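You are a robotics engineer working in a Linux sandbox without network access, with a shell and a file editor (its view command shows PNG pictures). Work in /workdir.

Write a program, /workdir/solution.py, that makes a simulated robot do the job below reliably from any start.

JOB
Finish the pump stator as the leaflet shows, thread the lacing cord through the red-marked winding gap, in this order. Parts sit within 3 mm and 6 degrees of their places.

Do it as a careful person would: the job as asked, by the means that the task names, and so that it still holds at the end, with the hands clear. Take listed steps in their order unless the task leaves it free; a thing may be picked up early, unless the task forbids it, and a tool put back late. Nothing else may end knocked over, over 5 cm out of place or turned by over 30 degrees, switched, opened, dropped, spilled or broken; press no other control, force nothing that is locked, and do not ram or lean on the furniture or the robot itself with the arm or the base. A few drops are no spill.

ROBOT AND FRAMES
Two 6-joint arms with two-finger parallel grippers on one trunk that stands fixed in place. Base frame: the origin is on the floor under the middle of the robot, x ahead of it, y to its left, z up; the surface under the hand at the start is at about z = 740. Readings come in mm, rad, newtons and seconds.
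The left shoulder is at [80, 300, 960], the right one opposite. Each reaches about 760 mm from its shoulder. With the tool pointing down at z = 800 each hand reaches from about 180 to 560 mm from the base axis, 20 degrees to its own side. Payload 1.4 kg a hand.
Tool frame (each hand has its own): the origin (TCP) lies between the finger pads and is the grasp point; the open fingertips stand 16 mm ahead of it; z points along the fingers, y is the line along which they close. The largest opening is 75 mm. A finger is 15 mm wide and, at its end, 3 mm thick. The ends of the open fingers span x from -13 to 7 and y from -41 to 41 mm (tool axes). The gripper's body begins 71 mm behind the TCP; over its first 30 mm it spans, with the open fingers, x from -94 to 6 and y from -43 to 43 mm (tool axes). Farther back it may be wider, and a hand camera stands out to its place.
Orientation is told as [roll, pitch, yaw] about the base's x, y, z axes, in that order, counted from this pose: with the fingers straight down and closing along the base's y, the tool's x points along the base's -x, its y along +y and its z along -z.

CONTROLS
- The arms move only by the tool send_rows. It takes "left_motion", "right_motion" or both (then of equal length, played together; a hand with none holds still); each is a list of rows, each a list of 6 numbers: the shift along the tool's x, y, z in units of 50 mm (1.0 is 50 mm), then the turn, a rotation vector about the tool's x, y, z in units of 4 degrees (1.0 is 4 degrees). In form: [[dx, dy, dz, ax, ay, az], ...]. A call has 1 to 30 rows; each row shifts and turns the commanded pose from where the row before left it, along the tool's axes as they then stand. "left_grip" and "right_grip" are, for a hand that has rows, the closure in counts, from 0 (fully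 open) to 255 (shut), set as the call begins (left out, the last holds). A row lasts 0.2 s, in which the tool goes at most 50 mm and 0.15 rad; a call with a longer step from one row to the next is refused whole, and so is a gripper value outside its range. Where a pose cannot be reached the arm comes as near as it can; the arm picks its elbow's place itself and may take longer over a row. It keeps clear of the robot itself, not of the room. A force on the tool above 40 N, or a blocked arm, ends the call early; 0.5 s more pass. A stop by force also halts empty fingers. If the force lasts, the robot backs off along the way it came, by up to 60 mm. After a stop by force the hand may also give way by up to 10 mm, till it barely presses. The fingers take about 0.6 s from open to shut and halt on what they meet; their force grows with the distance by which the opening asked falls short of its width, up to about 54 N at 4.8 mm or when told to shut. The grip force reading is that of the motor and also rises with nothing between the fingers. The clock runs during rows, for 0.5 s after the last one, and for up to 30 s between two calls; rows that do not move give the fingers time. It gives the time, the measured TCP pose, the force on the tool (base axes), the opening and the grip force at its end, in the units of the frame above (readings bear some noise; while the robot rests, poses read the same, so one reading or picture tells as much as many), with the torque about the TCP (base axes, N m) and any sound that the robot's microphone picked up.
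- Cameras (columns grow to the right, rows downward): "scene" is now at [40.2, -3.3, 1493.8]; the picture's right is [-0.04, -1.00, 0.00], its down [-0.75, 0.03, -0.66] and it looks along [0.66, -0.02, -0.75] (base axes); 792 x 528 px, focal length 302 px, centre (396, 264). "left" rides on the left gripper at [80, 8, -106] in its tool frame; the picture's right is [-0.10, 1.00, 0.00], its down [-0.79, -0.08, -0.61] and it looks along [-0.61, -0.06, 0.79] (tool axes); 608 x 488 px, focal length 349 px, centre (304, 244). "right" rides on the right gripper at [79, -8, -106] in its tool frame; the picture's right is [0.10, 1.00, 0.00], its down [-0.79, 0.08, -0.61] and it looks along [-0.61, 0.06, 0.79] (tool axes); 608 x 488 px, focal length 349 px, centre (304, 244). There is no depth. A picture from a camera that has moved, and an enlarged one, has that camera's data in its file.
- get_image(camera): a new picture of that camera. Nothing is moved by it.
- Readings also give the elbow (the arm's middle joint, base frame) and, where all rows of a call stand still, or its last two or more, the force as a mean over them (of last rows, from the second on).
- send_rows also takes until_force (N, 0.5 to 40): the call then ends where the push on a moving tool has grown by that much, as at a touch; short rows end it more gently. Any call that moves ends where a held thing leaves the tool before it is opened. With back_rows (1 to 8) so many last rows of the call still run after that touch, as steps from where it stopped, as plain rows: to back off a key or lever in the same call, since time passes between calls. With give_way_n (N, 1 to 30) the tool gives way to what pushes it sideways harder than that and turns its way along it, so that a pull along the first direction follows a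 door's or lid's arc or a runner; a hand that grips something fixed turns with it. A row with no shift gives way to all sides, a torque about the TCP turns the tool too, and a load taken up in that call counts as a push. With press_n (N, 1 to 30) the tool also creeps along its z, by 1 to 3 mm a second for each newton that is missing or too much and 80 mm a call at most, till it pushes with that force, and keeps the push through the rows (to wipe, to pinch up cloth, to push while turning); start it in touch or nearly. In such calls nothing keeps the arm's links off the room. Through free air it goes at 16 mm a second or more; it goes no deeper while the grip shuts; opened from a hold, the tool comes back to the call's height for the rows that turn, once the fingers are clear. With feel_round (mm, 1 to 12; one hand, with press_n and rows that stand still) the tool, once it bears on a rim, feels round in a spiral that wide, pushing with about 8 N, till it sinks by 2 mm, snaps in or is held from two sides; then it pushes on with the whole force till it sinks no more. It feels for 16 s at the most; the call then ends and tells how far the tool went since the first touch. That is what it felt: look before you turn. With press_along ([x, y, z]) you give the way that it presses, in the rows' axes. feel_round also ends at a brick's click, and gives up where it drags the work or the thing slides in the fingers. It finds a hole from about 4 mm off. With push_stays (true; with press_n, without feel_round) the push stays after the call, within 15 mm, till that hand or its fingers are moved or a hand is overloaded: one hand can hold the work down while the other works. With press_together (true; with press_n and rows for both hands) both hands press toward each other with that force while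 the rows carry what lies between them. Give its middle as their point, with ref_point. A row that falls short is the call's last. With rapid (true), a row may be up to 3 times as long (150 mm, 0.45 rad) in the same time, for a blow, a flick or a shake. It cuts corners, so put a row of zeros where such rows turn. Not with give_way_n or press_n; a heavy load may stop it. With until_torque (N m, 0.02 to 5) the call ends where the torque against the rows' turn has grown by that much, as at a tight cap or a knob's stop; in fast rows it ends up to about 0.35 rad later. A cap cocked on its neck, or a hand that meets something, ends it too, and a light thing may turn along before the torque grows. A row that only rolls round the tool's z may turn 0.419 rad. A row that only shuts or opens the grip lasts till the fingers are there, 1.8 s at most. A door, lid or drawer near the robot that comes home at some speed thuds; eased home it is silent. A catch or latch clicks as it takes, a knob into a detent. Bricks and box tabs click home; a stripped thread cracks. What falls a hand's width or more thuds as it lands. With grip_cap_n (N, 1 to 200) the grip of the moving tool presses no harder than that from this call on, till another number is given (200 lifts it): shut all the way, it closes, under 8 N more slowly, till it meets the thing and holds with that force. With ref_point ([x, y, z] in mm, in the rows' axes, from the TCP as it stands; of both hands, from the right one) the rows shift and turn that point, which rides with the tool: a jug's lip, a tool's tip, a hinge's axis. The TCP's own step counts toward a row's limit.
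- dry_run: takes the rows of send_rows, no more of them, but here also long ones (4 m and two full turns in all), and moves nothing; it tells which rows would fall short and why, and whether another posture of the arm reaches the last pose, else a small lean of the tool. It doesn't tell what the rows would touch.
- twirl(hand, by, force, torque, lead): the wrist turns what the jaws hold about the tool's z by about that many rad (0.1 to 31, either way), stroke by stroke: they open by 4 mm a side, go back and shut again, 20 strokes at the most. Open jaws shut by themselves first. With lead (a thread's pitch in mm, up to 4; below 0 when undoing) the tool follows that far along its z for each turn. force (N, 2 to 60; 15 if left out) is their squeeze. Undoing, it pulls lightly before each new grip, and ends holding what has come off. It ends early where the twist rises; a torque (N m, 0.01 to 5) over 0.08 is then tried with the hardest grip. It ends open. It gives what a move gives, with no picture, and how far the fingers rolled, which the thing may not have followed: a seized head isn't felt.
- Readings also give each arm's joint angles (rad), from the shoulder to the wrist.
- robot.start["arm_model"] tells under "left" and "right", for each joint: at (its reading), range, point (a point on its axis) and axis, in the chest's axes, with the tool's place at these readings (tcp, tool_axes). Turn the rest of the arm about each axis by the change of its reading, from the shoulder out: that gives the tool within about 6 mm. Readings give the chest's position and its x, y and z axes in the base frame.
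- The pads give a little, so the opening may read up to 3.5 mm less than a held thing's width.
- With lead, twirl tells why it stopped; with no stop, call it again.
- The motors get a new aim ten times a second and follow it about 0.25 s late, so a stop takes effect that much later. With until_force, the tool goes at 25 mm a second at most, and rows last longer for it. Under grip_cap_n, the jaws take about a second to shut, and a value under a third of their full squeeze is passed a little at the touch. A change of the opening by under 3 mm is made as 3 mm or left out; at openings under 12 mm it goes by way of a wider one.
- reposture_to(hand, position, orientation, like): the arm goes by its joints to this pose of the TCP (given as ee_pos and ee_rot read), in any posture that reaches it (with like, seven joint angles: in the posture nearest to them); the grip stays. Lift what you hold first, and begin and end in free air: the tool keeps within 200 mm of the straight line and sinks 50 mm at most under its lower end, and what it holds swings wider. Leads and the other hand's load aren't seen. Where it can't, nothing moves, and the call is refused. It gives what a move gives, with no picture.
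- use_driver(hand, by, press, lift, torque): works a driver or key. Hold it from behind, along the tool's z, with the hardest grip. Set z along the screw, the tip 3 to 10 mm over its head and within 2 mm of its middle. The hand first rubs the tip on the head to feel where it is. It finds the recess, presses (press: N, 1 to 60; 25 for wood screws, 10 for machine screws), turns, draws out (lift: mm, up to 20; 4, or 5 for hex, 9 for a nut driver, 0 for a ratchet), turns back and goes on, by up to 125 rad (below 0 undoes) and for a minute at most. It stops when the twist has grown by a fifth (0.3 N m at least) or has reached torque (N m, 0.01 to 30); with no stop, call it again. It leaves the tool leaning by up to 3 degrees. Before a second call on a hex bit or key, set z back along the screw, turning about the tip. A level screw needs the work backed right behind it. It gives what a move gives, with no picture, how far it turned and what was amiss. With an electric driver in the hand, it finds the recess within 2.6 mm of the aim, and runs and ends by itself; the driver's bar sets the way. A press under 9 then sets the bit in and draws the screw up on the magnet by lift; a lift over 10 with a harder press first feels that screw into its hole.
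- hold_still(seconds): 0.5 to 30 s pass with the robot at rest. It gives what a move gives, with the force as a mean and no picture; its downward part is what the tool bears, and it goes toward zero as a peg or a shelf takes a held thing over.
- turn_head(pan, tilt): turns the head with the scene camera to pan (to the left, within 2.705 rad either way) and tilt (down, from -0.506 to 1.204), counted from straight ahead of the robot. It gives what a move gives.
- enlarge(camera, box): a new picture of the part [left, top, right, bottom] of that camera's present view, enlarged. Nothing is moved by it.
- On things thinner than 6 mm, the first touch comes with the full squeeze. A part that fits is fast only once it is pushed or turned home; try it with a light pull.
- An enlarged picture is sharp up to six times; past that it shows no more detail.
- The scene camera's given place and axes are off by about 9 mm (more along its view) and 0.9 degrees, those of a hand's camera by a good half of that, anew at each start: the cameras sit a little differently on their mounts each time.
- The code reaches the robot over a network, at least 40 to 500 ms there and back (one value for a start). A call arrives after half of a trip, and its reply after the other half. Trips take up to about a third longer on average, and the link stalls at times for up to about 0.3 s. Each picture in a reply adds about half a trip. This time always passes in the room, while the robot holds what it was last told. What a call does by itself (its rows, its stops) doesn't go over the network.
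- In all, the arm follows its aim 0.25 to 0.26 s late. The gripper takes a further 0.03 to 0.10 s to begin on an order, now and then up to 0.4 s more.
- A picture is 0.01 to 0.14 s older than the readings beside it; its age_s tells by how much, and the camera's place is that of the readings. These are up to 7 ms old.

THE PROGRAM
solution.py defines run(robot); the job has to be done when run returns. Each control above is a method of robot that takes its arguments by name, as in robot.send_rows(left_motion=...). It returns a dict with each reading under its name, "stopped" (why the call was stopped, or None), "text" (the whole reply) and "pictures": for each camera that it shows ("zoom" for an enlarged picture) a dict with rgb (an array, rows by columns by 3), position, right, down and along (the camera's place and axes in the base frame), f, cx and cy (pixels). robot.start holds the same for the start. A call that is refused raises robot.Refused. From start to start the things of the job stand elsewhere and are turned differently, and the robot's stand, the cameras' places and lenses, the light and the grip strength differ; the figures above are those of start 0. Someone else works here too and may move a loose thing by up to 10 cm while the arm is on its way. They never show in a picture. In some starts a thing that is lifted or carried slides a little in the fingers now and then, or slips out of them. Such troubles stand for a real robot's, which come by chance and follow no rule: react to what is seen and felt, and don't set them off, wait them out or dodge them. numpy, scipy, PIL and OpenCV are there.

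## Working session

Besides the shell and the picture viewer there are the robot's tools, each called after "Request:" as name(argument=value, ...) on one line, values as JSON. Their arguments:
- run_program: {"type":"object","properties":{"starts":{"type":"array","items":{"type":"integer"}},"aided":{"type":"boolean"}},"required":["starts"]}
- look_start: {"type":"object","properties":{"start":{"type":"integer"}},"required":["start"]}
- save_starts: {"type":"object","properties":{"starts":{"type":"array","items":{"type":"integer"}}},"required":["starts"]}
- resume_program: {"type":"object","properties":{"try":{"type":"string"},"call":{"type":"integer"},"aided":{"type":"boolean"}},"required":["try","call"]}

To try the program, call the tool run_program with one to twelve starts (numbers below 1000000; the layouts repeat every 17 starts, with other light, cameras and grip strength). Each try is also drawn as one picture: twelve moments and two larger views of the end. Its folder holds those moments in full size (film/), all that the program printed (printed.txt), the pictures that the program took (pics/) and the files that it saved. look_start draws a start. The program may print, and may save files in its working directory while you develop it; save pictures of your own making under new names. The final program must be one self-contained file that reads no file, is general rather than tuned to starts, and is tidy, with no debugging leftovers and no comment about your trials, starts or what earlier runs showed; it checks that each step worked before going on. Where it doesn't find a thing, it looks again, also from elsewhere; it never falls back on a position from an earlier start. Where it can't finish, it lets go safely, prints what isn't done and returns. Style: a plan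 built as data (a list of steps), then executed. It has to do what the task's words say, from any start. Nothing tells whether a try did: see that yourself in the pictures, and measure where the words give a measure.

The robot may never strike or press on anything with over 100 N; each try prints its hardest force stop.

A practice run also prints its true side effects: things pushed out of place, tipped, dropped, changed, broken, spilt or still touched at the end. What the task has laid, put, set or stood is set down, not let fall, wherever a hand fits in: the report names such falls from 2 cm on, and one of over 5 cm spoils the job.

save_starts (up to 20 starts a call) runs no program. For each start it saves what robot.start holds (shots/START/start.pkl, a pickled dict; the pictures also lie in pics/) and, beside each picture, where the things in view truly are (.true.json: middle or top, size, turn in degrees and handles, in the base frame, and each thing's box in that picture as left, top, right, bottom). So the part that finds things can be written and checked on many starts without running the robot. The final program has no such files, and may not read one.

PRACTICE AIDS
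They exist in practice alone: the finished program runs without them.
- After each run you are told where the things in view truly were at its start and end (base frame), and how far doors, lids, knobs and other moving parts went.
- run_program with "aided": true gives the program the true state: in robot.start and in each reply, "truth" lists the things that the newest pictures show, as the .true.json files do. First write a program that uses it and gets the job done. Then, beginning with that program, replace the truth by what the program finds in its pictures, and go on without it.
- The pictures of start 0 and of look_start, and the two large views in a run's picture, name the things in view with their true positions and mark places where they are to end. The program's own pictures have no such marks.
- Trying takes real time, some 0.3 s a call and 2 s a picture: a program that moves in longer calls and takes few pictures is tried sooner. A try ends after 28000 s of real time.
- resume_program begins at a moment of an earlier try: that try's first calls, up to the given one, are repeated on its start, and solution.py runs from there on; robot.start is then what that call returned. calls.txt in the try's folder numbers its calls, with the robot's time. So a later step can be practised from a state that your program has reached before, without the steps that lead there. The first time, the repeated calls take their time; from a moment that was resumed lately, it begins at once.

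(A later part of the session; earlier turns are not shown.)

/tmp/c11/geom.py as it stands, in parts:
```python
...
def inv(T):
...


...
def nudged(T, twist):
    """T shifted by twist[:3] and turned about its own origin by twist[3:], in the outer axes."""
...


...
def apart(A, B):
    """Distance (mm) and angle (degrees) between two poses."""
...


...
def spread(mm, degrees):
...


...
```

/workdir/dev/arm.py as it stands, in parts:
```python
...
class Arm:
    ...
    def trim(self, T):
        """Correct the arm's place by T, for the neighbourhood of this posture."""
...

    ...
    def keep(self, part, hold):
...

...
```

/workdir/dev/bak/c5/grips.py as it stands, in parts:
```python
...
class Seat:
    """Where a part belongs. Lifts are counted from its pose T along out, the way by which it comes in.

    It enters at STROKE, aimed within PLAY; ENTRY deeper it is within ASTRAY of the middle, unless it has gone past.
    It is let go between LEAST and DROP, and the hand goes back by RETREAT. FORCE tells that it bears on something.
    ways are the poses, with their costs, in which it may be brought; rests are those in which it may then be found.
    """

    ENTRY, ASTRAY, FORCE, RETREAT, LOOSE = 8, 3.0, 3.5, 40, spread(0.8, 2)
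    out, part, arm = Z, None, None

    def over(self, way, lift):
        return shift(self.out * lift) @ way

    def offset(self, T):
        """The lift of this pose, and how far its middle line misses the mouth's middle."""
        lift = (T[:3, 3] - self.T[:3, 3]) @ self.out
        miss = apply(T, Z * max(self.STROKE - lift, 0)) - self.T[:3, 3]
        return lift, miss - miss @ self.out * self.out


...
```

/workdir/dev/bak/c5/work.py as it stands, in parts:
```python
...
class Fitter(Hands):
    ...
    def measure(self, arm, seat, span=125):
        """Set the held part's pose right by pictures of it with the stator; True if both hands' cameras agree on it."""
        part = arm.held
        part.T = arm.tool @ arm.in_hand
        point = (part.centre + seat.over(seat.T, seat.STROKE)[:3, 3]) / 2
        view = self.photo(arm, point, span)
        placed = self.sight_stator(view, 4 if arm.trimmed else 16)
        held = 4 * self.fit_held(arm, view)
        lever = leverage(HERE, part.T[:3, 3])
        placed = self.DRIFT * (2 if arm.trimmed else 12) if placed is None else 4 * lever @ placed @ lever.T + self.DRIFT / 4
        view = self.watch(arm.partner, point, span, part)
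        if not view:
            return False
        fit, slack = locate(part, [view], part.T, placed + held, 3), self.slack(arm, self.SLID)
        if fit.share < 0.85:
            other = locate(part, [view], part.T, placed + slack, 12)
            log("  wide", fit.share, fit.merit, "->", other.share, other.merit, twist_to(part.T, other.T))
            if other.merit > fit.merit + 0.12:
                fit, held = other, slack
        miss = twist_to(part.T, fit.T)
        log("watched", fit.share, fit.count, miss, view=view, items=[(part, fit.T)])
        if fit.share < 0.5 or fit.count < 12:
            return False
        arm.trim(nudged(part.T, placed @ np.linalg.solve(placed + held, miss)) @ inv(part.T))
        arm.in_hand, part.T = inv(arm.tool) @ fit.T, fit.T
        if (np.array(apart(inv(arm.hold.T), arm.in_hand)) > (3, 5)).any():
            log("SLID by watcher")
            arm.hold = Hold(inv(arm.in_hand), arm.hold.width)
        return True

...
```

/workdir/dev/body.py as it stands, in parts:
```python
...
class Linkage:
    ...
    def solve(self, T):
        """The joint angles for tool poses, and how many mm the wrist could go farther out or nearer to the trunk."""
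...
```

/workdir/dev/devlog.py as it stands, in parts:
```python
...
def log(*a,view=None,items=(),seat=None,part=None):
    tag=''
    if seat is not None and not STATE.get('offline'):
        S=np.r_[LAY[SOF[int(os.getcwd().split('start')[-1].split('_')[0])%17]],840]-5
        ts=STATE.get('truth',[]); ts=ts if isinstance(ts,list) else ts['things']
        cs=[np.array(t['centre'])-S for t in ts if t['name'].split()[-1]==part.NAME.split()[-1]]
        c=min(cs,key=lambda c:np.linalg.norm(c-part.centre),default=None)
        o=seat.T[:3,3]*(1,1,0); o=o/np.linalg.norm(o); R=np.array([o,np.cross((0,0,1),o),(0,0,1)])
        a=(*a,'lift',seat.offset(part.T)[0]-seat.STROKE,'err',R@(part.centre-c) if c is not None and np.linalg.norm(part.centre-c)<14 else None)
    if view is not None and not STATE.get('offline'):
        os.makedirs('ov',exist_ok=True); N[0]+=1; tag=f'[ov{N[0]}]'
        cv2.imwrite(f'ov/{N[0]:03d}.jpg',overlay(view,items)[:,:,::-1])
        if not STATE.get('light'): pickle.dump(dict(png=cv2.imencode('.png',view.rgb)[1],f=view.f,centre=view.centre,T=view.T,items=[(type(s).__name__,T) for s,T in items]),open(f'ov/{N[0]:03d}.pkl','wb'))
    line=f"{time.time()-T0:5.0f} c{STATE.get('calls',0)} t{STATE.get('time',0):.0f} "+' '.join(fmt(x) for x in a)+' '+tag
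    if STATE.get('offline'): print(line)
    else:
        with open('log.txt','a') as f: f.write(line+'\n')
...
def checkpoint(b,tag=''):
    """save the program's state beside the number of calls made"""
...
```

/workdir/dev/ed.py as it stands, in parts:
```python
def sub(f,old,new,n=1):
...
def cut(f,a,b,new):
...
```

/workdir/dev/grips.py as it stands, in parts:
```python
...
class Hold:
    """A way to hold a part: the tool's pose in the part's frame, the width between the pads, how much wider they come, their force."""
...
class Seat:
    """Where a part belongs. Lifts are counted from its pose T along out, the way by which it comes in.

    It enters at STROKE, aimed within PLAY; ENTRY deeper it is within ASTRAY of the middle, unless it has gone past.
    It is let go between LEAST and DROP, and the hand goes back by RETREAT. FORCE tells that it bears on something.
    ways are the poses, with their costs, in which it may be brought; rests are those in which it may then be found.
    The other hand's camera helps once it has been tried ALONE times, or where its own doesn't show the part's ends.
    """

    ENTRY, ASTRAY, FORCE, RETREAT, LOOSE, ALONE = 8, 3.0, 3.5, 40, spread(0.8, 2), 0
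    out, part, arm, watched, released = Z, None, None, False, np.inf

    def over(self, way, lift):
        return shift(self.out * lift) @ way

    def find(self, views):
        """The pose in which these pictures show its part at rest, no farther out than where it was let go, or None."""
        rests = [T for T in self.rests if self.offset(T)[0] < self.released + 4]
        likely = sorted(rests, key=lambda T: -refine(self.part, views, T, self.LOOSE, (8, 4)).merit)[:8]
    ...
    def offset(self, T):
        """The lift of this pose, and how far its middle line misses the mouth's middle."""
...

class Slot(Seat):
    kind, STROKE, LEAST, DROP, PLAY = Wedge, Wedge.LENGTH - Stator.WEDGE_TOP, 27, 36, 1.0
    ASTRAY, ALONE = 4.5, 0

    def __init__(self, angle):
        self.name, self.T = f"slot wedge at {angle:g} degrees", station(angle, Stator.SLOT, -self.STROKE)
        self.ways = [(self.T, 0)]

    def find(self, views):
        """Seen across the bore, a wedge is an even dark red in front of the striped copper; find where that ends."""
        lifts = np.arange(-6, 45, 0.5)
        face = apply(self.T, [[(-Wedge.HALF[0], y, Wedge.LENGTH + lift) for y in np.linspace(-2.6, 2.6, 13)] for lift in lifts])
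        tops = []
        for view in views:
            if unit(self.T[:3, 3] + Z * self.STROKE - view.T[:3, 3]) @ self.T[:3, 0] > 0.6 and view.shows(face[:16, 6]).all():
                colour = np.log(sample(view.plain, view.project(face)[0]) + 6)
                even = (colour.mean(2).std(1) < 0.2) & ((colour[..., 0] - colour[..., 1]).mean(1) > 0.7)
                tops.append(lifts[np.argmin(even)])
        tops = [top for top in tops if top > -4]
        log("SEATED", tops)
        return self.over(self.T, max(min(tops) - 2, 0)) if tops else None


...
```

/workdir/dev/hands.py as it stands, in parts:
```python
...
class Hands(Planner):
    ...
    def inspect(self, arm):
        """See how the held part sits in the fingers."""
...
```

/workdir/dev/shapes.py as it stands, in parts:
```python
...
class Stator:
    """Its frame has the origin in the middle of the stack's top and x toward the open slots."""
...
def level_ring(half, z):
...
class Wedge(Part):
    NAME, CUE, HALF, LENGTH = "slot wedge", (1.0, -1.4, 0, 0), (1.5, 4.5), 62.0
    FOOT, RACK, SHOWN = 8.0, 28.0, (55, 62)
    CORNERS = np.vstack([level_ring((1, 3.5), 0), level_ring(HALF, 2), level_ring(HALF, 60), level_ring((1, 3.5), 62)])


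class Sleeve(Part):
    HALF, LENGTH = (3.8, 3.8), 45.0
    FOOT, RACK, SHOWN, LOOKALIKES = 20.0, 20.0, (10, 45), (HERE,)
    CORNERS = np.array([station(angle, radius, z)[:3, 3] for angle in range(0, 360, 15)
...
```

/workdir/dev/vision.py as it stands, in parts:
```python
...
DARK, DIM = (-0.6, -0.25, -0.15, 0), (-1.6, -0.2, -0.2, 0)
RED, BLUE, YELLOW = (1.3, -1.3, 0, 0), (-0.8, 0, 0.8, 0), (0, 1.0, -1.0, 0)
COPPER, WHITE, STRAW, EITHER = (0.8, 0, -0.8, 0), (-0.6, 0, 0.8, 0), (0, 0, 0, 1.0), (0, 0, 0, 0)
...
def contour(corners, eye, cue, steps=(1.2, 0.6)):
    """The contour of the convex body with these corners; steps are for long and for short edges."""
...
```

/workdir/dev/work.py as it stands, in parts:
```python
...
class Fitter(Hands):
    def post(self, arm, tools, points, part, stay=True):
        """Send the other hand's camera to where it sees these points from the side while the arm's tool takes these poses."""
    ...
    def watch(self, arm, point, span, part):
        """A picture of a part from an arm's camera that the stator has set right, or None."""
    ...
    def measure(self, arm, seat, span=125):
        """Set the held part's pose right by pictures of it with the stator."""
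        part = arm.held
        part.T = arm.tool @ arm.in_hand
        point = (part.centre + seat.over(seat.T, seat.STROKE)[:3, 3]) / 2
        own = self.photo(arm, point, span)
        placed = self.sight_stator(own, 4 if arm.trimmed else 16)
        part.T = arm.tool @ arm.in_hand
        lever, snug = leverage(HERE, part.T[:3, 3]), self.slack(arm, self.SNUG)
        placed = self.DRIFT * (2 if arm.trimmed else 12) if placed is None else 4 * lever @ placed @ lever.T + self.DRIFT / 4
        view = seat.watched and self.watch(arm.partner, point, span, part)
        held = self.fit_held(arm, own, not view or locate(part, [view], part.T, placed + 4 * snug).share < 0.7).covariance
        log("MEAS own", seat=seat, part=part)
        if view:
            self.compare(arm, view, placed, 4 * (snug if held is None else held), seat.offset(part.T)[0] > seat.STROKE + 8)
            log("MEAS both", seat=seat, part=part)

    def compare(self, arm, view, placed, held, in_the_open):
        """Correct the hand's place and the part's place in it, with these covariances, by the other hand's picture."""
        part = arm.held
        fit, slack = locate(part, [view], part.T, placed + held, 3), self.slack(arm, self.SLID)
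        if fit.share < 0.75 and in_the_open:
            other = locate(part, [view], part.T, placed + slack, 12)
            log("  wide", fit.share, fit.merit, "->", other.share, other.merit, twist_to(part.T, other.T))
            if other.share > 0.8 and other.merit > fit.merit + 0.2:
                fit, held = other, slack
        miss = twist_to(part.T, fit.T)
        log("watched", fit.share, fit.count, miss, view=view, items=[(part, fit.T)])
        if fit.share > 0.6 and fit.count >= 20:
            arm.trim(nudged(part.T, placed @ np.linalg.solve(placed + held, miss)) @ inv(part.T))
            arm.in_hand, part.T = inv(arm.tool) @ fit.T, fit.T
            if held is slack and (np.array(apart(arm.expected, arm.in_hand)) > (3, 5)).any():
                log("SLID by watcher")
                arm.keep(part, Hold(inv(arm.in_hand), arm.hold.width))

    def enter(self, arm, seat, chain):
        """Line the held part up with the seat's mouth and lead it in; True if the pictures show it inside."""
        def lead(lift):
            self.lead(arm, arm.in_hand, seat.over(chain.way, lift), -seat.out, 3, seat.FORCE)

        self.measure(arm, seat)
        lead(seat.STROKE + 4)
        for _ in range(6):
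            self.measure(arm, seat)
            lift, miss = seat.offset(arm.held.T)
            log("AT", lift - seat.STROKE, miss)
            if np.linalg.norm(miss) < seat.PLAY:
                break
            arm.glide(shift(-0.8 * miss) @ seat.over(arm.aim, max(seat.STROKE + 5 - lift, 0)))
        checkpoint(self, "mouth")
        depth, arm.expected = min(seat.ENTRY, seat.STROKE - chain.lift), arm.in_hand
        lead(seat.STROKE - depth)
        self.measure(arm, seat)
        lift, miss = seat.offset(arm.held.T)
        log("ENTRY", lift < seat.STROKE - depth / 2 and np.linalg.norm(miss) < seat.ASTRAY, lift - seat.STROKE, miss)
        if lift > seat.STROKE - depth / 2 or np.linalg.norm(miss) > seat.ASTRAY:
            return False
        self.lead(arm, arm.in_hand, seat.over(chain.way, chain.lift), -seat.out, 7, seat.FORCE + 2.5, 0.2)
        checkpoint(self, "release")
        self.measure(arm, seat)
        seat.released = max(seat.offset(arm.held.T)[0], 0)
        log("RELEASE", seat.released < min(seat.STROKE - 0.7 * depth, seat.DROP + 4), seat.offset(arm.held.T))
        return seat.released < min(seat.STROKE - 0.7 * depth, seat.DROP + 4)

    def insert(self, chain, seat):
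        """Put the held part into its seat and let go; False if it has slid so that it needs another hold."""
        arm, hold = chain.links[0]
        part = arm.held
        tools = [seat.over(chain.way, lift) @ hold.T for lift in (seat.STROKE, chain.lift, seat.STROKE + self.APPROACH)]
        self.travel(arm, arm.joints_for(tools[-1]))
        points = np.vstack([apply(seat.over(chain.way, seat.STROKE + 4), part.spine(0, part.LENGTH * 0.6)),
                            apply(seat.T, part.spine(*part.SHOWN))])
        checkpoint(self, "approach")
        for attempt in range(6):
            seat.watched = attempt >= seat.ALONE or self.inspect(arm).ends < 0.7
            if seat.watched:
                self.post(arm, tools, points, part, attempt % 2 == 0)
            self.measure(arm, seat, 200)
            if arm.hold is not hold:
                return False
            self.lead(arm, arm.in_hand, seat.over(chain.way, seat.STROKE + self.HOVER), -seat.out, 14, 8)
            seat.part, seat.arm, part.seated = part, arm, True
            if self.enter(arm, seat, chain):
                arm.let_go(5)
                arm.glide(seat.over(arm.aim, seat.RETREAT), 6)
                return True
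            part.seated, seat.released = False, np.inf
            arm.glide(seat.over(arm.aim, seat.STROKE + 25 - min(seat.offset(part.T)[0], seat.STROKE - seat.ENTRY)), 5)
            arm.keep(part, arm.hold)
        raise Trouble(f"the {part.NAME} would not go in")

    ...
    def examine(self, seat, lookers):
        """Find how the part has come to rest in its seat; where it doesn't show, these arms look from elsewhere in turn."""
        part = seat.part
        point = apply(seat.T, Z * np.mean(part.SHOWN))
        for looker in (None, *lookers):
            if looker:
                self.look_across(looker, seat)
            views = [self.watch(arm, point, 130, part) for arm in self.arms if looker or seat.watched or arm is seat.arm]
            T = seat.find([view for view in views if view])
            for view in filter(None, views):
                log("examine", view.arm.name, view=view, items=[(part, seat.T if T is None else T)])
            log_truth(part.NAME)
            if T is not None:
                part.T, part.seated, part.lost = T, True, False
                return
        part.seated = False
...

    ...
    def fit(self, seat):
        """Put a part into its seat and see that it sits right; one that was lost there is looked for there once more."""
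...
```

```bash
cd /workdir/dev; cat > t2.py <<'EOF'
from ed import *
sub('shapes.py',"""level_ring(HALF, 60), level_ring((1, 3.5), 62)])
""","""level_ring(HALF, 60), level_ring((1, 3.5), 62)])

    def edges(self, eye):
        among_copper = abs(np.hypot(*self.T[:2, 3]) - Stator.SLOT) < 20
        return contour(self.CORNERS, eye, RED_NOT_ORANGE if among_copper else self.CUE)
""")
sub('vision.py',"RED, BLUE, YELLOW = (1.3, -1.3, 0, 0), (-0.8, 0, 0.8, 0), (0, 1.0, -1.0, 0)","RED, BLUE, YELLOW, RED_NOT_ORANGE = (1.3, -1.3, 0, 0), (-0.8, 0, 0.8, 0), (0, 1.0, -1.0, 0), (1.6, -3.1, 1.5, 0)")
sub('grips.py',"""    The other hand's camera helps once it has been tried ALONE times, or where its own doesn't show the part's ends.
""","")
sub('grips.py',"ENTRY, ASTRAY, FORCE, RETREAT, LOOSE, ALONE = 8, 3.0, 3.5, 40, spread(0.8, 2), 0","ENTRY, ASTRAY, FORCE, RETREAT, LOOSE = 8, 3.0, 3.5, 40, spread(0.8, 2)")
sub('grips.py',"out, part, arm, watched, released = Z, None, None, False, np.inf","out, part, arm, released = Z, None, None, np.inf")
sub('grips.py',"    ASTRAY, ALONE = 4.5, 0\n","    ASTRAY = 3.5\n")
sub('work.py',"view = seat.watched and self.watch(","view = self.watch(")
sub('work.py','''        """Set the held part's pose right by pictures of it with the stator."""''','''        """Set the held part's pose right by pictures of it with the stator; True if the other hand's camera bears it out."""''')
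cut('work.py',"        if view:\n            self.compare(","    def compare","""        in_the_open = seat.offset(part.T)[0] > seat.STROKE + 8
        return bool(view) and self.compare(arm, view, placed, 4 * (snug if held is None else held), in_the_open)

""")
cut('work.py',"        if fit.share > 0.6 and fit.count >= 20:\n            arm.trim(","    def enter","""        if fit.share <= 0.6 or fit.count < 20:
            return False
        arm.trim(nudged(part.T, placed @ np.linalg.solve(placed + held, miss)) @ inv(part.T))
        arm.in_hand, part.T = inv(arm.tool) @ fit.T, fit.T
        log("MEAS both", part=part)
        if held is slack and (np.array(apart(arm.expected, arm.in_hand)) > (3, 5)).any():
            log("SLID by watcher")
            arm.keep(part, Hold(inv(arm.in_hand), arm.hold.width))
        return True

""")
sub('work.py','''with these covariances, by the other hand's picture."""''','''with these covariances, if the other hand's picture shows it."""''')
sub('work.py','''    def enter(self, arm, seat, chain):
        """Line the held part up with the seat's mouth and lead it in; True if the pictures show it inside."""''','''    def enter(self, arm, seat, chain, sure):
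        """Line the held part up with the seat's mouth and lead it in; True if the pictures show it inside.

        One camera leaves the distance in doubt, so both have to see it at the mouth unless sure is given.
        """''')
sub('work.py',"""            self.measure(arm, seat)
            lift, miss = seat.offset(arm.held.T)
            log("AT",""","""            sure = self.measure(arm, seat) or sure
            lift, miss = seat.offset(arm.held.T)
            log("AT",""")
sub('work.py',"""        checkpoint(self, "mouth")
""","""        log("SURE", sure)
        if not sure:
            return False
        checkpoint(self, "mouth")
""")
sub('work.py',"""            seat.watched = attempt >= seat.ALONE or self.inspect(arm).ends < 0.7
            if seat.watched:
                self.post(arm, tools, points, part, attempt % 2 == 0)
""","""            self.post(arm, tools, points, part, attempt % 2 == 0)
""")
sub('work.py',"if self.enter(arm, seat, chain):","if self.enter(arm, seat, chain, attempt > 1):")
sub('work.py',"for attempt in range(6):\n            self.post","for attempt in range(8):\n            self.post")
sub('work.py'," for arm in self.arms if looker or seat.watched or arm is seat.arm]"," for arm in self.arms]")
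sub('devlog.py',"    if seat is not None and not STATE.get('offline'):\n","    if part is not None and not STATE.get('offline'):\n        seat=STATE['seat']=seat or STATE['seat']\n")
EOF
./py t2.py; grep -n "watched\|ALONE" geom.py vision.py shapes.py body.py arm.py bench.py eyes.py grips.py hands.py work.py lace.py job.py; grep -n "measure(" lace.py job.py; sed -n '/def insert/,/def look_across/p' work.py; rm -rf ../runs/*/pics ../runs/*/cp ../runs/*/ov; du -sh /workdir; echo '{"all":{"limit":9000}}' > drive.json; cat ../solution.py
```

```text
work.py:60:        log("watched", fit.share, fit.count, miss, view=view, items=[(part, fit.T)])
    def insert(self, chain, seat):
        """Put the held part into its seat and let go; False if it has slid so that it needs another hold."""
        arm, hold = chain.links[0]
        part = arm.held
        tools = [seat.over(chain.way, lift) @ hold.T for lift in (seat.STROKE, chain.lift, seat.STROKE + self.APPROACH)]
        self.travel(arm, arm.joints_for(tools[-1]))
        points = np.vstack([apply(seat.over(chain.way, seat.STROKE + 4), part.spine(0, part.LENGTH * 0.6)),
                            apply(seat.T, part.spine(*part.SHOWN))])
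        checkpoint(self, "approach")
        for attempt in range(8):
            self.post(arm, tools, points, part, attempt % 2 == 0)
            self.measure(arm, seat, 200)
            if arm.hold is not hold:
                return False
            self.lead(arm, arm.in_hand, seat.over(chain.way, seat.STROKE + self.HOVER), -seat.out, 14, 8)
            seat.part, seat.arm, part.seated = part, arm, True
            if self.enter(arm, seat, chain, attempt > 1):
                arm.let_go(5)
                arm.glide(seat.over(arm.aim, seat.RETREAT), 6)
                return True
            part.seated, seat.released = False, np.inf
            arm.glide(seat.over(arm.aim, seat.STROKE + 25 - min(seat.offset(part.T)[0], seat.STROKE - seat.ENTRY)), 5)
            arm.keep(part, arm.hold)
        raise Trouble(f"the {part.NAME} would not go in")

    def look_across(self, arm, seat):
875M	/workdir
import sys
sys.path.insert(0,'/workdir/dev')
from drive import run
```

Request:
run_program(starts=[373,401,402,403,405,406,407,408,409,410,411,415], aided=true)

```text
start 373: the program ran to its end; ended at 1417 s after 795 calls; force stops 0; side effects: none; picture: runs/071_start373/film.png
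truly, at the start (base frame, mm): slot wedge middle [446.0, 465.0, 779.0], turned -90.0 degrees; slot wedge middle [446.0, 429.0, 779.0], turned -90.0 degrees; slot wedge middle [446.0, 393.0, 779.0], turned -90.0 degrees; slot wedge middle [446.0, 357.0, 779.0], turned -90.0 degrees; slot wedge middle [446.0, 321.0, 779.0], turned -90.0 degrees; slot wedge middle [446.0, 285.0, 779.0], turned -90.0 degrees; phase separator middle [425.0, -100.0, 766.0], turned -90.0 degrees; phase separator middle [425.0, -148.0, 766.0], turned -90.0 degrees; phase separator middle [425.0, -196.0, 766.0], turned -90.0 degrees; red lead sleeve middle [425.0, -282.0, 782.0], turned -90.0 degrees; yellow lead sleeve middle [425.0, -319.0, 782.0], turned -90.0 degrees; blue lead sleeve middle [425.0, -245.0, 782.0], turned -90.0 degrees; lacing cord middle [406.0, 47.0, 772.0]; red-marked winding gap top [454.0, 104.0, 843.0], turned -45.0 degrees; lacing bodkin middle [443.0, -6.0, 742.0], turned -90.0 degrees; blue patch lead middle [500.0, 649.0, 743.0]
truly, at the end (base frame, mm): slot wedge middle [532.0, 170.0, 813.0], turned -55.0 degrees; slot wedge middle [520.0, 182.0, 813.0], turned -35.0 degrees; slot wedge middle [539.0, 153.0, 813.0], turned -79.0 degrees; slot wedge middle [539.0, 136.0, 813.0], turned -102.0 degrees; slot wedge middle [532.0, 120.0, 813.0], turned -123.0 degrees; slot wedge middle [519.0, 108.0, 813.0], turned -146.0 degrees; phase separator middle [550.0, 168.0, 868.0], turned -66.0 degrees; phase separator middle [549.0, 122.0, 868.0], turned -113.0 degrees; phase separator middle [518.0, 91.0, 868.0], turned -157.0 degrees; red lead sleeve middle [521.0, 206.0, 896.0], turned 12.0 degrees; yellow lead sleeve middle [495.0, 212.0, 896.0], turned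 32.0 degrees; blue lead sleeve middle [470.0, 206.0, 896.0], turned -4.0 degrees; lacing cord middle [416.0, 130.0, 823.0]; red-marked winding gap top [454.0, 104.0, 843.0], turned -45.0 degrees; lacing bodkin middle [371.0, 224.0, 741.0], turned -117.0 degrees; yellow patch lead middle [400.0, 649.0, 743.0]

start 401: the program ran to its end; ended at 1312 s after 787 calls; force stops 0; side effects: none; picture: runs/071_start401/film.png
truly, at the start (base frame, mm): slot wedge middle [496.0, 265.0, 779.0], turned -90.0 degrees; slot wedge middle [496.0, 229.0, 779.0], turned -90.0 degrees; slot wedge middle [496.0, 193.0, 779.0], turned -90.0 degrees; slot wedge middle [496.0, 157.0, 779.0], turned -90.0 degrees; slot wedge middle [496.0, 121.0, 779.0], turned -90.0 degrees; slot wedge middle [496.0, 85.0, 779.0], turned -90.0 degrees; phase separator middle [475.0, -300.0, 766.0], turned -90.0 degrees; phase separator middle [475.0, -348.0, 766.0], turned -90.0 degrees; phase separator middle [475.0, -396.0, 766.0], turned -90.0 degrees; red lead sleeve middle [475.0, -482.0, 782.0], turned -90.0 degrees; yellow lead sleeve middle [475.0, -519.0, 782.0], turned -90.0 degrees; blue lead sleeve middle [475.0, -445.0, 782.0], turned -90.0 degrees; lacing cord middle [451.0, -154.0, 772.0]; red-marked winding gap top [504.0, -96.0, 843.0], turned -45.0 degrees; lacing bodkin middle [475.0, -207.0, 755.0], turned -91.0 degrees; yellow patch lead middle [450.0, 449.0, 743.0]
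truly, at the end (base frame, mm): slot wedge middle [582.0, -80.0, 813.0], turned -124.0 degrees; slot wedge middle [589.0, -63.0, 813.0], turned -103.0 degrees; slot wedge middle [570.0, -92.0, 813.0], turned -147.0 degrees; slot wedge middle [589.0, -47.0, 813.0], turned -78.0 degrees; slot wedge middle [582.0, -30.0, 813.0], turned -56.0 degrees; slot wedge middle [570.0, -18.0, 813.0], turned -36.0 degrees; phase separator middle [600.0, -33.0, 867.0], turned -68.0 degrees; phase separator middle [600.0, -77.0, 868.0], turned -112.0 degrees; phase separator middle [568.0, -109.0, 868.0], turned -157.0 degrees; red lead sleeve middle [570.0, 6.0, 896.0], turned -86.0 degrees; yellow lead sleeve middle [545.0, 11.0, 896.0], turned -32.0 degrees; blue lead sleeve middle [519.0, 7.0, 896.0], turned -70.0 degrees; lacing cord middle [473.0, -67.0, 823.0]; red-marked winding gap top [504.0, -96.0, 843.0], turned -45.0 degrees; yellow patch lead middle [450.0, 449.0, 743.0]; yellow plug middle [424.0, 560.0, 746.0], turned 0.0 degrees

start 402: the program ran to its end; ended at 1531 s after 818 calls; force stops 0; side effects: none; picture: runs/071_start402/film.png
truly, at the start (base frame, mm): slot wedge middle [546.0, 265.0, 779.0], turned -90.0 degrees; slot wedge middle [546.0, 229.0, 779.0], turned -90.0 degrees; slot wedge middle [546.0, 193.0, 779.0], turned -90.0 degrees; slot wedge middle [546.0, 157.0, 779.0], turned -90.0 degrees; slot wedge middle [546.0, 121.0, 779.0], turned -90.0 degrees; slot wedge middle [546.0, 85.0, 779.0], turned -90.0 degrees; phase separator middle [525.0, -300.0, 766.0], turned -90.0 degrees; phase separator middle [525.0, -348.0, 766.0], turned -90.0 degrees; phase separator middle [525.0, -396.0, 766.0], turned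 -90.0 degrees; red lead sleeve middle [525.0, -482.0, 782.0], turned -90.0 degrees; yellow lead sleeve middle [525.0, -519.0, 782.0], turned -90.0 degrees; blue lead sleeve middle [525.0, -445.0, 782.0], turned -90.0 degrees; lacing cord middle [502.0, -154.0, 772.0]; red-marked winding gap top [554.0, -96.0, 843.0], turned -45.0 degrees; yellow patch lead middle [500.0, 449.0, 743.0]; blue patch lead middle [600.0, 449.0, 743.0]
truly, at the end (base frame, mm): slot wedge middle [632.0, -80.0, 813.0], turned -124.0 degrees; slot wedge middle [639.0, -64.0, 813.0], turned -101.0 degrees; slot wedge middle [620.0, -92.0, 813.0], turned -144.0 degrees; slot wedge middle [639.0, -46.0, 813.0], turned -79.0 degrees; slot wedge middle [632.0, -30.0, 813.0], turned -56.0 degrees; slot wedge middle [620.0, -18.0, 813.0], turned -34.0 degrees; phase separator middle [650.0, -34.0, 867.0], turned -69.0 degrees; phase separator middle [650.0, -78.0, 868.0], turned -113.0 degrees; phase separator middle [618.0, -109.0, 868.0], turned -158.0 degrees; red lead sleeve middle [620.0, 6.0, 896.0], turned -53.0 degrees; yellow lead sleeve middle [595.0, 12.0, 896.0], turned -31.0 degrees; blue lead sleeve middle [569.0, 6.0, 896.0], turned 38.0 degrees; lacing cord middle [523.0, -66.0, 824.0]; red-marked winding gap top [554.0, -96.0, 843.0], turned -45.0 degrees; yellow plug middle [474.0, 560.0, 746.0], turned 0.0 degrees; yellow patch lead middle [500.0, 449.0, 743.0]

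start 403: the program ran to its end; ended at 1453 s after 847 calls; force stops 0; side effects: none; picture: runs/071_start403/film.png
truly, at the start (base frame, mm): slot wedge middle [496.0, 415.0, 779.0], turned -90.0 degrees; slot wedge middle [496.0, 379.0, 779.0], turned -90.0 degrees; slot wedge middle [496.0, 343.0, 779.0], turned -90.0 degrees; slot wedge middle [496.0, 307.0, 779.0], turned -90.0 degrees; slot wedge middle [496.0, 271.0, 779.0], turned -90.0 degrees; slot wedge middle [496.0, 235.0, 779.0], turned -90.0 degrees; phase separator middle [475.0, -150.0, 766.0], turned -90.0 degrees; phase separator middle [475.0, -198.0, 766.0], turned -90.0 degrees; phase separator middle [475.0, -246.0, 766.0], turned -90.0 degrees; red lead sleeve middle [475.0, -332.0, 782.0], turned -90.0 degrees; yellow lead sleeve middle [475.0, -369.0, 782.0], turned -90.0 degrees; blue lead sleeve middle [475.0, -295.0, 782.0], turned -90.0 degrees; lacing cord middle [452.0, -4.0, 772.0]; red-marked winding gap top [504.0, 54.0, 843.0], turned -45.0 degrees; yellow patch lead middle [450.0, 599.0, 743.0]; yellow plug middle [424.0, 710.0, 746.0], turned 0.0 degrees
truly, at the end (base frame, mm): slot wedge middle [583.0, 70.0, 813.0], turned -124.0 degrees; slot wedge middle [589.0, 103.0, 813.0], turned -79.0 degrees; slot wedge middle [570.0, 58.0, 813.0], turned -146.0 degrees; slot wedge middle [582.0, 120.0, 813.0], turned -56.0 degrees; slot wedge middle [589.0, 86.0, 813.0], turned -102.0 degrees; slot wedge middle [570.0, 132.0, 813.0], turned -34.0 degrees; phase separator middle [600.0, 119.0, 868.0], turned -67.0 degrees; phase separator middle [600.0, 72.0, 868.0], turned -113.0 degrees; phase separator middle [568.0, 40.0, 868.0], turned -155.0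 degrees; red lead sleeve middle [570.0, 155.0, 896.0], turned -79.0 degrees; yellow lead sleeve middle [545.0, 162.0, 896.0], turned 42.0 degrees; blue lead sleeve middle [520.0, 156.0, 896.0], turned 24.0 degrees; lacing cord middle [473.0, 76.0, 823.0]; red-marked winding gap top [504.0, 54.0, 843.0], turned -45.0 degrees; yellow patch lead middle [450.0, 599.0, 743.0]; yellow plug middle [424.0, 710.0, 746.0], turned 0.0 degrees

start 405: the program ran to its end; ended at 1495 s after 845 calls; force stops 0; side effects: none; picture: runs/071_start405/film.png
truly, at the start (base frame, mm): slot wedge middle [546.0, 315.0, 779.0], turned -90.0 degrees; slot wedge middle [546.0, 279.0, 779.0], turned -90.0 degrees; slot wedge middle [546.0, 243.0, 779.0], turned -90.0 degrees; slot wedge middle [546.0, 207.0, 779.0], turned -90.0 degrees; slot wedge middle [546.0, 171.0, 779.0], turned -90.0 degrees; slot wedge middle [546.0, 135.0, 779.0], turned -90.0 degrees; phase separator middle [525.0, -250.0, 766.0], turned -90.0 degrees; phase separator middle [525.0, -298.0, 766.0], turned -90.0 degrees; phase separator middle [525.0, -346.0, 766.0], turned -90.0 degrees; yellow lead sleeve middle [525.0, -469.0, 782.0], turned -90.0 degrees; lacing cord middle [503.0, -103.0, 772.0]; red-marked winding gap top [554.0, -46.0, 843.0], turned -45.0 degrees; lacing bodkin middle [533.0, -153.0, 755.0], turned -92.0 degrees; yellow patch lead middle [500.0, 499.0, 743.0]; blue patch lead middle [600.0, 499.0, 743.0]; yellow plug middle [474.0, 610.0, 746.0], turned 0.0 degrees
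truly, at the end (base frame, mm): slot wedge middle [620.0, -42.0, 813.0], turned -146.0 degrees; slot wedge middle [639.0, -14.0, 813.0], turned -103.0 degrees; slot wedge middle [632.0, -30.0, 813.0], turned -121.0 degrees; slot wedge middle [632.0, 20.0, 813.0], turned -58.0 degrees; slot wedge middle [639.0, 4.0, 813.0], turned -79.0 degrees; slot wedge middle [620.0, 32.0, 813.0], turned -34.0 degrees; phase separator middle [650.0, 16.0, 867.0], turned -69.0 degrees; phase separator middle [618.0, -60.0, 868.0], turned -158.0 degrees; phase separator middle [650.0, -28.0, 868.0], turned -113.0 degrees; red lead sleeve middle [621.0, 55.0, 896.0], turned -54.0 degrees; yellow lead sleeve middle [595.0, 61.0, 896.0], turned 43.0 degrees; blue lead sleeve middle [569.0, 56.0, 895.0], turned 21.0 degrees; lacing cord middle [520.0, -17.0, 822.0]; red-marked winding gap top [554.0, -46.0, 843.0], turned -45.0 degrees; yellow patch lead middle [500.0, 499.0, 743.0]; yellow plug middle [474.0, 610.0, 746.0], turned 0.0 degrees

start 406: the program ran to its end; ended at 1258 s after 766 calls; force stops 0; side effects: none; picture: runs/071_start406/film.png
truly, at the start (base frame, mm): slot wedge middle [496.0, 365.0, 779.0], turned -90.0 degrees; slot wedge middle [496.0, 329.0, 779.0], turned -90.0 degrees; slot wedge middle [496.0, 293.0, 779.0], turned -90.0 degrees; slot wedge middle [496.0, 257.0, 779.0], turned -90.0 degrees; slot wedge middle [496.0, 221.0, 779.0], turned -90.0 degrees; slot wedge middle [496.0, 185.0, 779.0], turned -90.0 degrees; phase separator middle [475.0, -200.0, 766.0], turned -90.0 degrees; phase separator middle [475.0, -248.0, 766.0], turned -90.0 degrees; phase separator middle [475.0, -296.0, 766.0], turned -90.0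 degrees; red lead sleeve middle [475.0, -382.0, 782.0], turned -90.0 degrees; yellow lead sleeve middle [475.0, -419.0, 782.0], turned -90.0 degrees; blue lead sleeve middle [475.0, -345.0, 782.0], turned -90.0 degrees; lacing cord middle [451.0, -55.0, 773.0]; red-marked winding gap top [504.0, 4.0, 843.0], turned -45.0 degrees; yellow patch lead middle [450.0, 549.0, 743.0]; blue patch lead middle [550.0, 549.0, 743.0]
truly, at the end (base frame, mm): slot wedge middle [589.0, 36.0, 813.0], turned -100.0 degrees; slot wedge middle [589.0, 54.0, 813.0], turned -80.0 degrees; slot wedge middle [570.0, 8.0, 813.0], turned -144.0 degrees; slot wedge middle [582.0, 20.0, 813.0], turned -124.0 degrees; slot wedge middle [582.0, 70.0, 813.0], turned -56.0 degrees; slot wedge middle [570.0, 82.0, 813.0], turned -34.0 degrees; phase separator middle [600.0, 66.0, 868.0], turned -68.0 degrees; phase separator middle [601.0, 22.0, 868.0], turned -113.0 degrees; phase separator middle [569.0, -10.0, 868.0], turned -155.0 degrees; red lead sleeve middle [570.0, 105.0, 896.0], turned -68.0 degrees; yellow lead sleeve middle [545.0, 111.0, 896.0], turned -30.0 degrees; blue lead sleeve middle [520.0, 106.0, 896.0], turned -51.0 degrees; lacing cord middle [473.0, 33.0, 823.0]; red-marked winding gap top [504.0, 4.0, 843.0], turned -45.0 degrees; yellow patch lead middle [450.0, 549.0, 743.0]; yellow plug middle [424.0, 660.0, 746.0], turned 0.0 degrees

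start 407: the program ran to its end; ended at 1671 s after 852 calls; force stops 0; side effects: none; picture: runs/071_start407/film.png
truly, at the start (base frame, mm): slot wedge middle [446.0, 465.0, 779.0], turned -90.0 degrees; slot wedge middle [446.0, 429.0, 779.0], turned -90.0 degrees; slot wedge middle [446.0, 393.0, 779.0], turned -90.0 degrees; slot wedge middle [446.0, 357.0, 779.0], turned -90.0 degrees; slot wedge middle [446.0, 321.0, 779.0], turned -90.0 degrees; slot wedge middle [446.0, 285.0, 779.0], turned -90.0 degrees; phase separator middle [425.0, -100.0, 766.0], turned -90.0 degrees; phase separator middle [425.0, -148.0, 766.0], turned -90.0 degrees; phase separator middle [425.0, -196.0, 766.0], turned -90.0 degrees; red lead sleeve middle [425.0, -282.0, 782.0], turned -90.0 degrees; yellow lead sleeve middle [425.0, -319.0, 782.0], turned -90.0 degrees; blue lead sleeve middle [425.0, -245.0, 782.0], turned -90.0 degrees; lacing cord middle [406.0, 47.0, 772.0]; red-marked winding gap top [454.0, 104.0, 843.0], turned -45.0 degrees; lacing bodkin middle [443.0, -6.0, 742.0], turned -90.0 degrees; blue patch lead middle [500.0, 649.0, 743.0]
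truly, at the end (base frame, mm): slot wedge middle [532.0, 170.0, 813.0], turned -59.0 degrees; slot wedge middle [520.0, 183.0, 813.0], turned -35.0 degrees; slot wedge middle [539.0, 154.0, 813.0], turned -79.0 degrees; slot wedge middle [538.0, 136.0, 813.0], turned -101.0 degrees; slot wedge middle [533.0, 120.0, 813.0], turned -124.0 degrees; slot wedge middle [520.0, 108.0, 813.0], turned -146.0 degrees; phase separator middle [550.0, 167.0, 868.0], turned -66.0 degrees; phase separator middle [550.0, 122.0, 868.0], turned -112.0 degrees; phase separator middle [518.0, 91.0, 868.0], turned -157.0 degrees; red lead sleeve middle [521.0, 206.0, 896.0], turned 11.0 degrees; yellow lead sleeve middle [495.0, 211.0, 896.0], turned -56.0 degrees; blue lead sleeve middle [470.0, 206.0, 896.0], turned -4.0 degrees; lacing cord middle [423.0, 120.0, 823.0]; red-marked winding gap top [454.0, 104.0, 843.0], turned -45.0 degrees; yellow patch lead middle [400.0, 649.0, 743.0]; lacing bodkin middle [371.0, 197.0, 741.0], turned -88.0 degrees

start 408: the program ran to its end; ended at 1687 s after 876 calls; force stops 0; side effects: none; picture: runs/071_start408/film.png
truly, at the start (base frame, mm): slot wedge middle [546.0, 365.0, 779.0], turned -90.0 degrees; slot wedge middle [546.0, 329.0, 779.0], turned -90.0 degrees; slot wedge middle [546.0, 293.0, 779.0], turned -90.0 degrees; slot wedge middle [546.0, 257.0, 779.0], turned -90.0 degrees; slot wedge middle [546.0, 221.0, 779.0], turned -90.0 degrees; slot wedge middle [546.0, 185.0, 779.0], turned -90.0 degrees; phase separator middle [525.0, -200.0, 766.0], turned -90.0 degrees; phase separator middle [525.0, -248.0, 766.0], turned -90.0 degrees; phase separator middle [525.0, -296.0, 766.0], turned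 -90.0 degrees; red lead sleeve middle [525.0, -382.0, 782.0], turned -90.0 degrees; blue lead sleeve middle [525.0, -345.0, 782.0], turned -90.0 degrees; lacing cord middle [500.0, -54.0, 772.0]; red-marked winding gap top [554.0, 4.0, 843.0], turned -45.0 degrees; lacing bodkin middle [517.0, -105.0, 755.0], turned -91.0 degrees; yellow patch lead middle [500.0, 549.0, 743.0]; blue patch lead middle [600.0, 549.0, 743.0]
truly, at the end (base frame, mm): slot wedge middle [632.0, 70.0, 813.0], turned -55.0 degrees; slot wedge middle [639.0, 36.0, 813.0], turned -102.0 degrees; slot wedge middle [619.0, 8.0, 813.0], turned -147.0 degrees; slot wedge middle [620.0, 82.0, 813.0], turned -35.0 degrees; slot wedge middle [632.0, 20.0, 813.0], turned -123.0 degrees; slot wedge middle [639.0, 54.0, 813.0], turned -79.0 degrees; phase separator middle [650.0, 66.0, 867.0], turned -69.0 degrees; phase separator middle [617.0, -10.0, 868.0], turned -158.0 degrees; phase separator middle [650.0, 23.0, 868.0], turned -113.0 degrees; red lead sleeve middle [621.0, 105.0, 896.0], turned -81.0 degrees; yellow lead sleeve middle [596.0, 110.0, 896.0], turned -57.0 degrees; blue lead sleeve middle [570.0, 105.0, 896.0], turned -55.0 degrees; lacing cord middle [519.0, 36.0, 823.0]; red-marked winding gap top [554.0, 4.0, 843.0], turned -45.0 degrees; yellow patch lead middle [500.0, 549.0, 743.0]; yellow plug middle [474.0, 660.0, 746.0], turned 0.0 degrees

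start 409: the program ran to its end; ended at 1345 s after 875 calls; force stops 0; side effects: none; picture: runs/071_start409/film.png
truly, at the start (base frame, mm): slot wedge middle [496.0, 365.0, 779.0], turned -90.0 degrees; slot wedge middle [496.0, 329.0, 779.0], turned -90.0 degrees; slot wedge middle [496.0, 293.0, 779.0], turned -90.0 degrees; slot wedge middle [496.0, 257.0, 779.0], turned -90.0 degrees; slot wedge middle [496.0, 221.0, 779.0], turned -90.0 degrees; slot wedge middle [496.0, 185.0, 779.0], turned -90.0 degrees; phase separator middle [475.0, -200.0, 766.0], turned -90.0 degrees; phase separator middle [475.0, -248.0, 766.0], turned -90.0 degrees; phase separator middle [475.0, -296.0, 766.0], turned -90.0 degrees; red lead sleeve middle [475.0, -382.0, 782.0], turned -90.0 degrees; yellow lead sleeve middle [475.0, -419.0, 782.0], turned -90.0 degrees; blue lead sleeve middle [475.0, -345.0, 782.0], turned -90.0 degrees; lacing cord middle [454.0, -55.0, 772.0]; red-marked winding gap top [504.0, 4.0, 843.0], turned -45.0 degrees; lacing bodkin middle [488.0, -113.0, 746.0], turned -91.0 degrees; yellow patch lead middle [450.0, 549.0, 743.0]
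truly, at the end (base frame, mm): slot wedge middle [589.0, 37.0, 813.0], turned -101.0 degrees; slot wedge middle [589.0, 54.0, 813.0], turned -78.0 degrees; slot wedge middle [582.0, 20.0, 813.0], turned -124.0 degrees; slot wedge middle [582.0, 70.0, 813.0], turned -59.0 degrees; slot wedge middle [570.0, 8.0, 813.0], turned -145.0 degrees; slot wedge middle [569.0, 82.0, 813.0], turned -33.0 degrees; phase separator middle [600.0, 67.0, 867.0], turned -68.0 degrees; phase separator middle [600.0, 23.0, 867.0], turned -114.0 degrees; phase separator middle [566.0, -10.0, 868.0], turned -157.0 degrees; red lead sleeve middle [570.0, 105.0, 896.0], turned -72.0 degrees; yellow lead sleeve middle [545.0, 110.0, 896.0], turned -36.0 degrees; blue lead sleeve middle [520.0, 106.0, 896.0], turned -56.0 degrees; lacing cord middle [470.0, 27.0, 823.0]; red-marked winding gap top [504.0, 4.0, 843.0], turned -45.0 degrees; yellow patch lead middle [450.0, 549.0, 743.0]; yellow plug middle [424.0, 660.0, 746.0], turned 0.0 degrees

start 410: the program ran to its end; ended at 1431 s after 812 calls; force stops 0; side effects: none; picture: runs/071_start410/film.png
truly, at the start (base frame, mm): slot wedge middle [496.0, 315.0, 779.0], turned -90.0 degrees; slot wedge middle [496.0, 279.0, 779.0], turned -90.0 degrees; slot wedge middle [496.0, 243.0, 779.0], turned -90.0 degrees; slot wedge middle [496.0, 207.0, 779.0], turned -90.0 degrees; slot wedge middle [496.0, 171.0, 779.0], turned -90.0 degrees; slot wedge middle [496.0, 135.0, 779.0], turned -90.0 degrees; phase separator middle [475.0, -250.0, 766.0], turned -90.0 degrees; phase separator middle [475.0, -298.0, 766.0], turned -90.0 degrees; phase separator middle [475.0, -346.0, 766.0], turned -90.0 degrees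; red lead sleeve middle [475.0, -432.0, 782.0], turned -90.0 degrees; yellow lead sleeve middle [475.0, -469.0, 782.0], turned -90.0 degrees; blue lead sleeve middle [475.0, -395.0, 782.0], turned -90.0 degrees; lacing cord middle [453.0, -103.0, 772.0]; red-marked winding gap top [504.0, -46.0, 843.0], turned -45.0 degrees; lacing bodkin middle [481.0, -153.0, 755.0], turned -86.0 degrees; yellow patch lead middle [450.0, 499.0, 743.0]
truly, at the end (base frame, mm): slot wedge middle [589.0, -14.0, 813.0], turned -103.0 degrees; slot wedge middle [589.0, 4.0, 813.0], turned -81.0 degrees; slot wedge middle [582.0, -30.0, 813.0], turned -123.0 degrees; slot wedge middle [570.0, -42.0, 813.0], turned -149.0 degrees; slot wedge middle [582.0, 20.0, 813.0], turned -55.0 degrees; slot wedge middle [570.0, 32.0, 813.0], turned -33.0 degrees; phase separator middle [601.0, 18.0, 868.0], turned -67.0 degrees; phase separator middle [599.0, -28.0, 868.0], turned -113.0 degrees; phase separator middle [568.0, -61.0, 868.0], turned -158.0 degrees; red lead sleeve middle [571.0, 57.0, 896.0], turned 37.0 degrees; yellow lead sleeve middle [546.0, 62.0, 896.0], turned 56.0 degrees; blue lead sleeve middle [520.0, 56.0, 896.0], turned -51.0 degrees; lacing cord middle [473.0, -18.0, 823.0]; red-marked winding gap top [504.0, -46.0, 843.0], turned -45.0 degrees; yellow patch lead middle [450.0, 499.0, 743.0]; yellow plug middle [424.0, 610.0, 746.0], turned 0.0 degrees

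start 411: the program ran to its end; ended at 1783 s after 904 calls; force stops 0; side effects: none; picture: runs/071_start411/film.png
truly, at the start (base frame, mm): slot wedge middle [546.0, 315.0, 779.0], turned -90.0 degrees; slot wedge middle [546.0, 279.0, 779.0], turned -90.0 degrees; slot wedge middle [546.0, 243.0, 779.0], turned -90.0 degrees; slot wedge middle [546.0, 207.0, 779.0], turned -90.0 degrees; slot wedge middle [546.0, 171.0, 779.0], turned -90.0 degrees; slot wedge middle [546.0, 135.0, 779.0], turned -90.0 degrees; phase separator middle [525.0, -250.0, 766.0], turned -90.0 degrees; phase separator middle [525.0, -298.0, 766.0], turned -90.0 degrees; phase separator middle [525.0, -346.0, 766.0], turned -90.0 degrees; red lead sleeve middle [525.0, -432.0, 782.0], turned -90.0 degrees; yellow lead sleeve middle [525.0, -469.0, 782.0], turned -90.0 degrees; blue lead sleeve middle [525.0, -395.0, 782.0], turned -90.0 degrees; lacing cord middle [503.0, -104.0, 772.0]; red-marked winding gap top [554.0, -46.0, 843.0], turned -45.0 degrees; yellow patch lead middle [500.0, 499.0, 743.0]; blue patch lead middle [600.0, 499.0, 743.0]
truly, at the end (base frame, mm): slot wedge middle [639.0, -13.0, 813.0], turned -101.0 degrees; slot wedge middle [632.0, 20.0, 813.0], turned -57.0 degrees; slot wedge middle [633.0, -30.0, 813.0], turned -124.0 degrees; slot wedge middle [639.0, 3.0, 813.0], turned -79.0 degrees; slot wedge middle [620.0, -42.0, 813.0], turned -146.0 degrees; slot wedge middle [620.0, 32.0, 813.0], turned -34.0 degrees; phase separator middle [651.0, 16.0, 868.0], turned -69.0 degrees; phase separator middle [618.0, -61.0, 868.0], turned -158.0 degrees; phase separator middle [650.0, -27.0, 867.0], turned -113.0 degrees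; red lead sleeve middle [620.0, 56.0, 896.0], turned -31.0 degrees; yellow lead sleeve middle [595.0, 60.0, 896.0], turned -55.0 degrees; blue lead sleeve middle [570.0, 55.0, 896.0], turned -51.0 degrees; lacing cord middle [519.0, -13.0, 823.0]; red-marked winding gap top [554.0, -46.0, 843.0], turned -45.0 degrees; yellow patch lead middle [500.0, 499.0, 743.0]; yellow plug middle [474.0, 610.0, 746.0], turned 0.0 degrees

start 415: the program ran to its end; ended at 1517 s after 915 calls; force stops 0; side effects: none; picture: runs/071_start415/film.png
truly, at the start (base frame, mm): slot wedge middle [446.0, 465.0, 779.0], turned -90.0 degrees; slot wedge middle [446.0, 429.0, 779.0], turned -90.0 degrees; slot wedge middle [446.0, 393.0, 779.0], turned -90.0 degrees; slot wedge middle [446.0, 357.0, 779.0], turned -90.0 degrees; slot wedge middle [446.0, 321.0, 779.0], turned -90.0 degrees; slot wedge middle [446.0, 285.0, 779.0], turned -90.0 degrees; phase separator middle [425.0, -100.0, 766.0], turned -90.0 degrees; phase separator middle [425.0, -148.0, 766.0], turned -90.0 degrees; phase separator middle [425.0, -196.0, 766.0], turned -90.0 degrees; red lead sleeve middle [425.0, -282.0, 782.0], turned -90.0 degrees; yellow lead sleeve middle [425.0, -319.0, 782.0], turned -90.0 degrees; blue lead sleeve middle [425.0, -245.0, 782.0], turned -90.0 degrees; lacing cord middle [400.0, 45.0, 773.0]; red-marked winding gap top [454.0, 104.0, 843.0], turned -45.0 degrees; lacing bodkin middle [419.0, -19.0, 755.0], turned -89.0 degrees; pump stator leaflet middle [764.0, 241.0, 873.0], turned -82.0 degrees
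truly, at the end (base frame, mm): slot wedge middle [539.0, 154.0, 813.0], turned -80.0 degrees; slot wedge middle [520.0, 182.0, 813.0], turned -33.0 degrees; slot wedge middle [532.0, 170.0, 813.0], turned -56.0 degrees; slot wedge middle [539.0, 136.0, 813.0], turned -101.0 degrees; slot wedge middle [532.0, 120.0, 813.0], turned -124.0 degrees; slot wedge middle [519.0, 108.0, 813.0], turned -147.0 degrees; phase separator middle [550.0, 167.0, 867.0], turned -68.0 degrees; phase separator middle [550.0, 123.0, 868.0], turned -112.0 degrees; phase separator middle [518.0, 91.0, 868.0], turned -157.0 degrees; red lead sleeve middle [521.0, 206.0, 896.0], turned 11.0 degrees; yellow lead sleeve middle [495.0, 210.0, 896.0], turned -78.0 degrees; blue lead sleeve middle [470.0, 205.0, 896.0], turned -36.0 degrees; lacing cord middle [418.0, 127.0, 821.0]; red-marked winding gap top [454.0, 104.0, 843.0], turned -45.0 degrees; yellow patch lead middle [400.0, 649.0, 743.0]; lacing bodkin middle [387.0, 211.0, 741.0], turned -134.0 degrees
```

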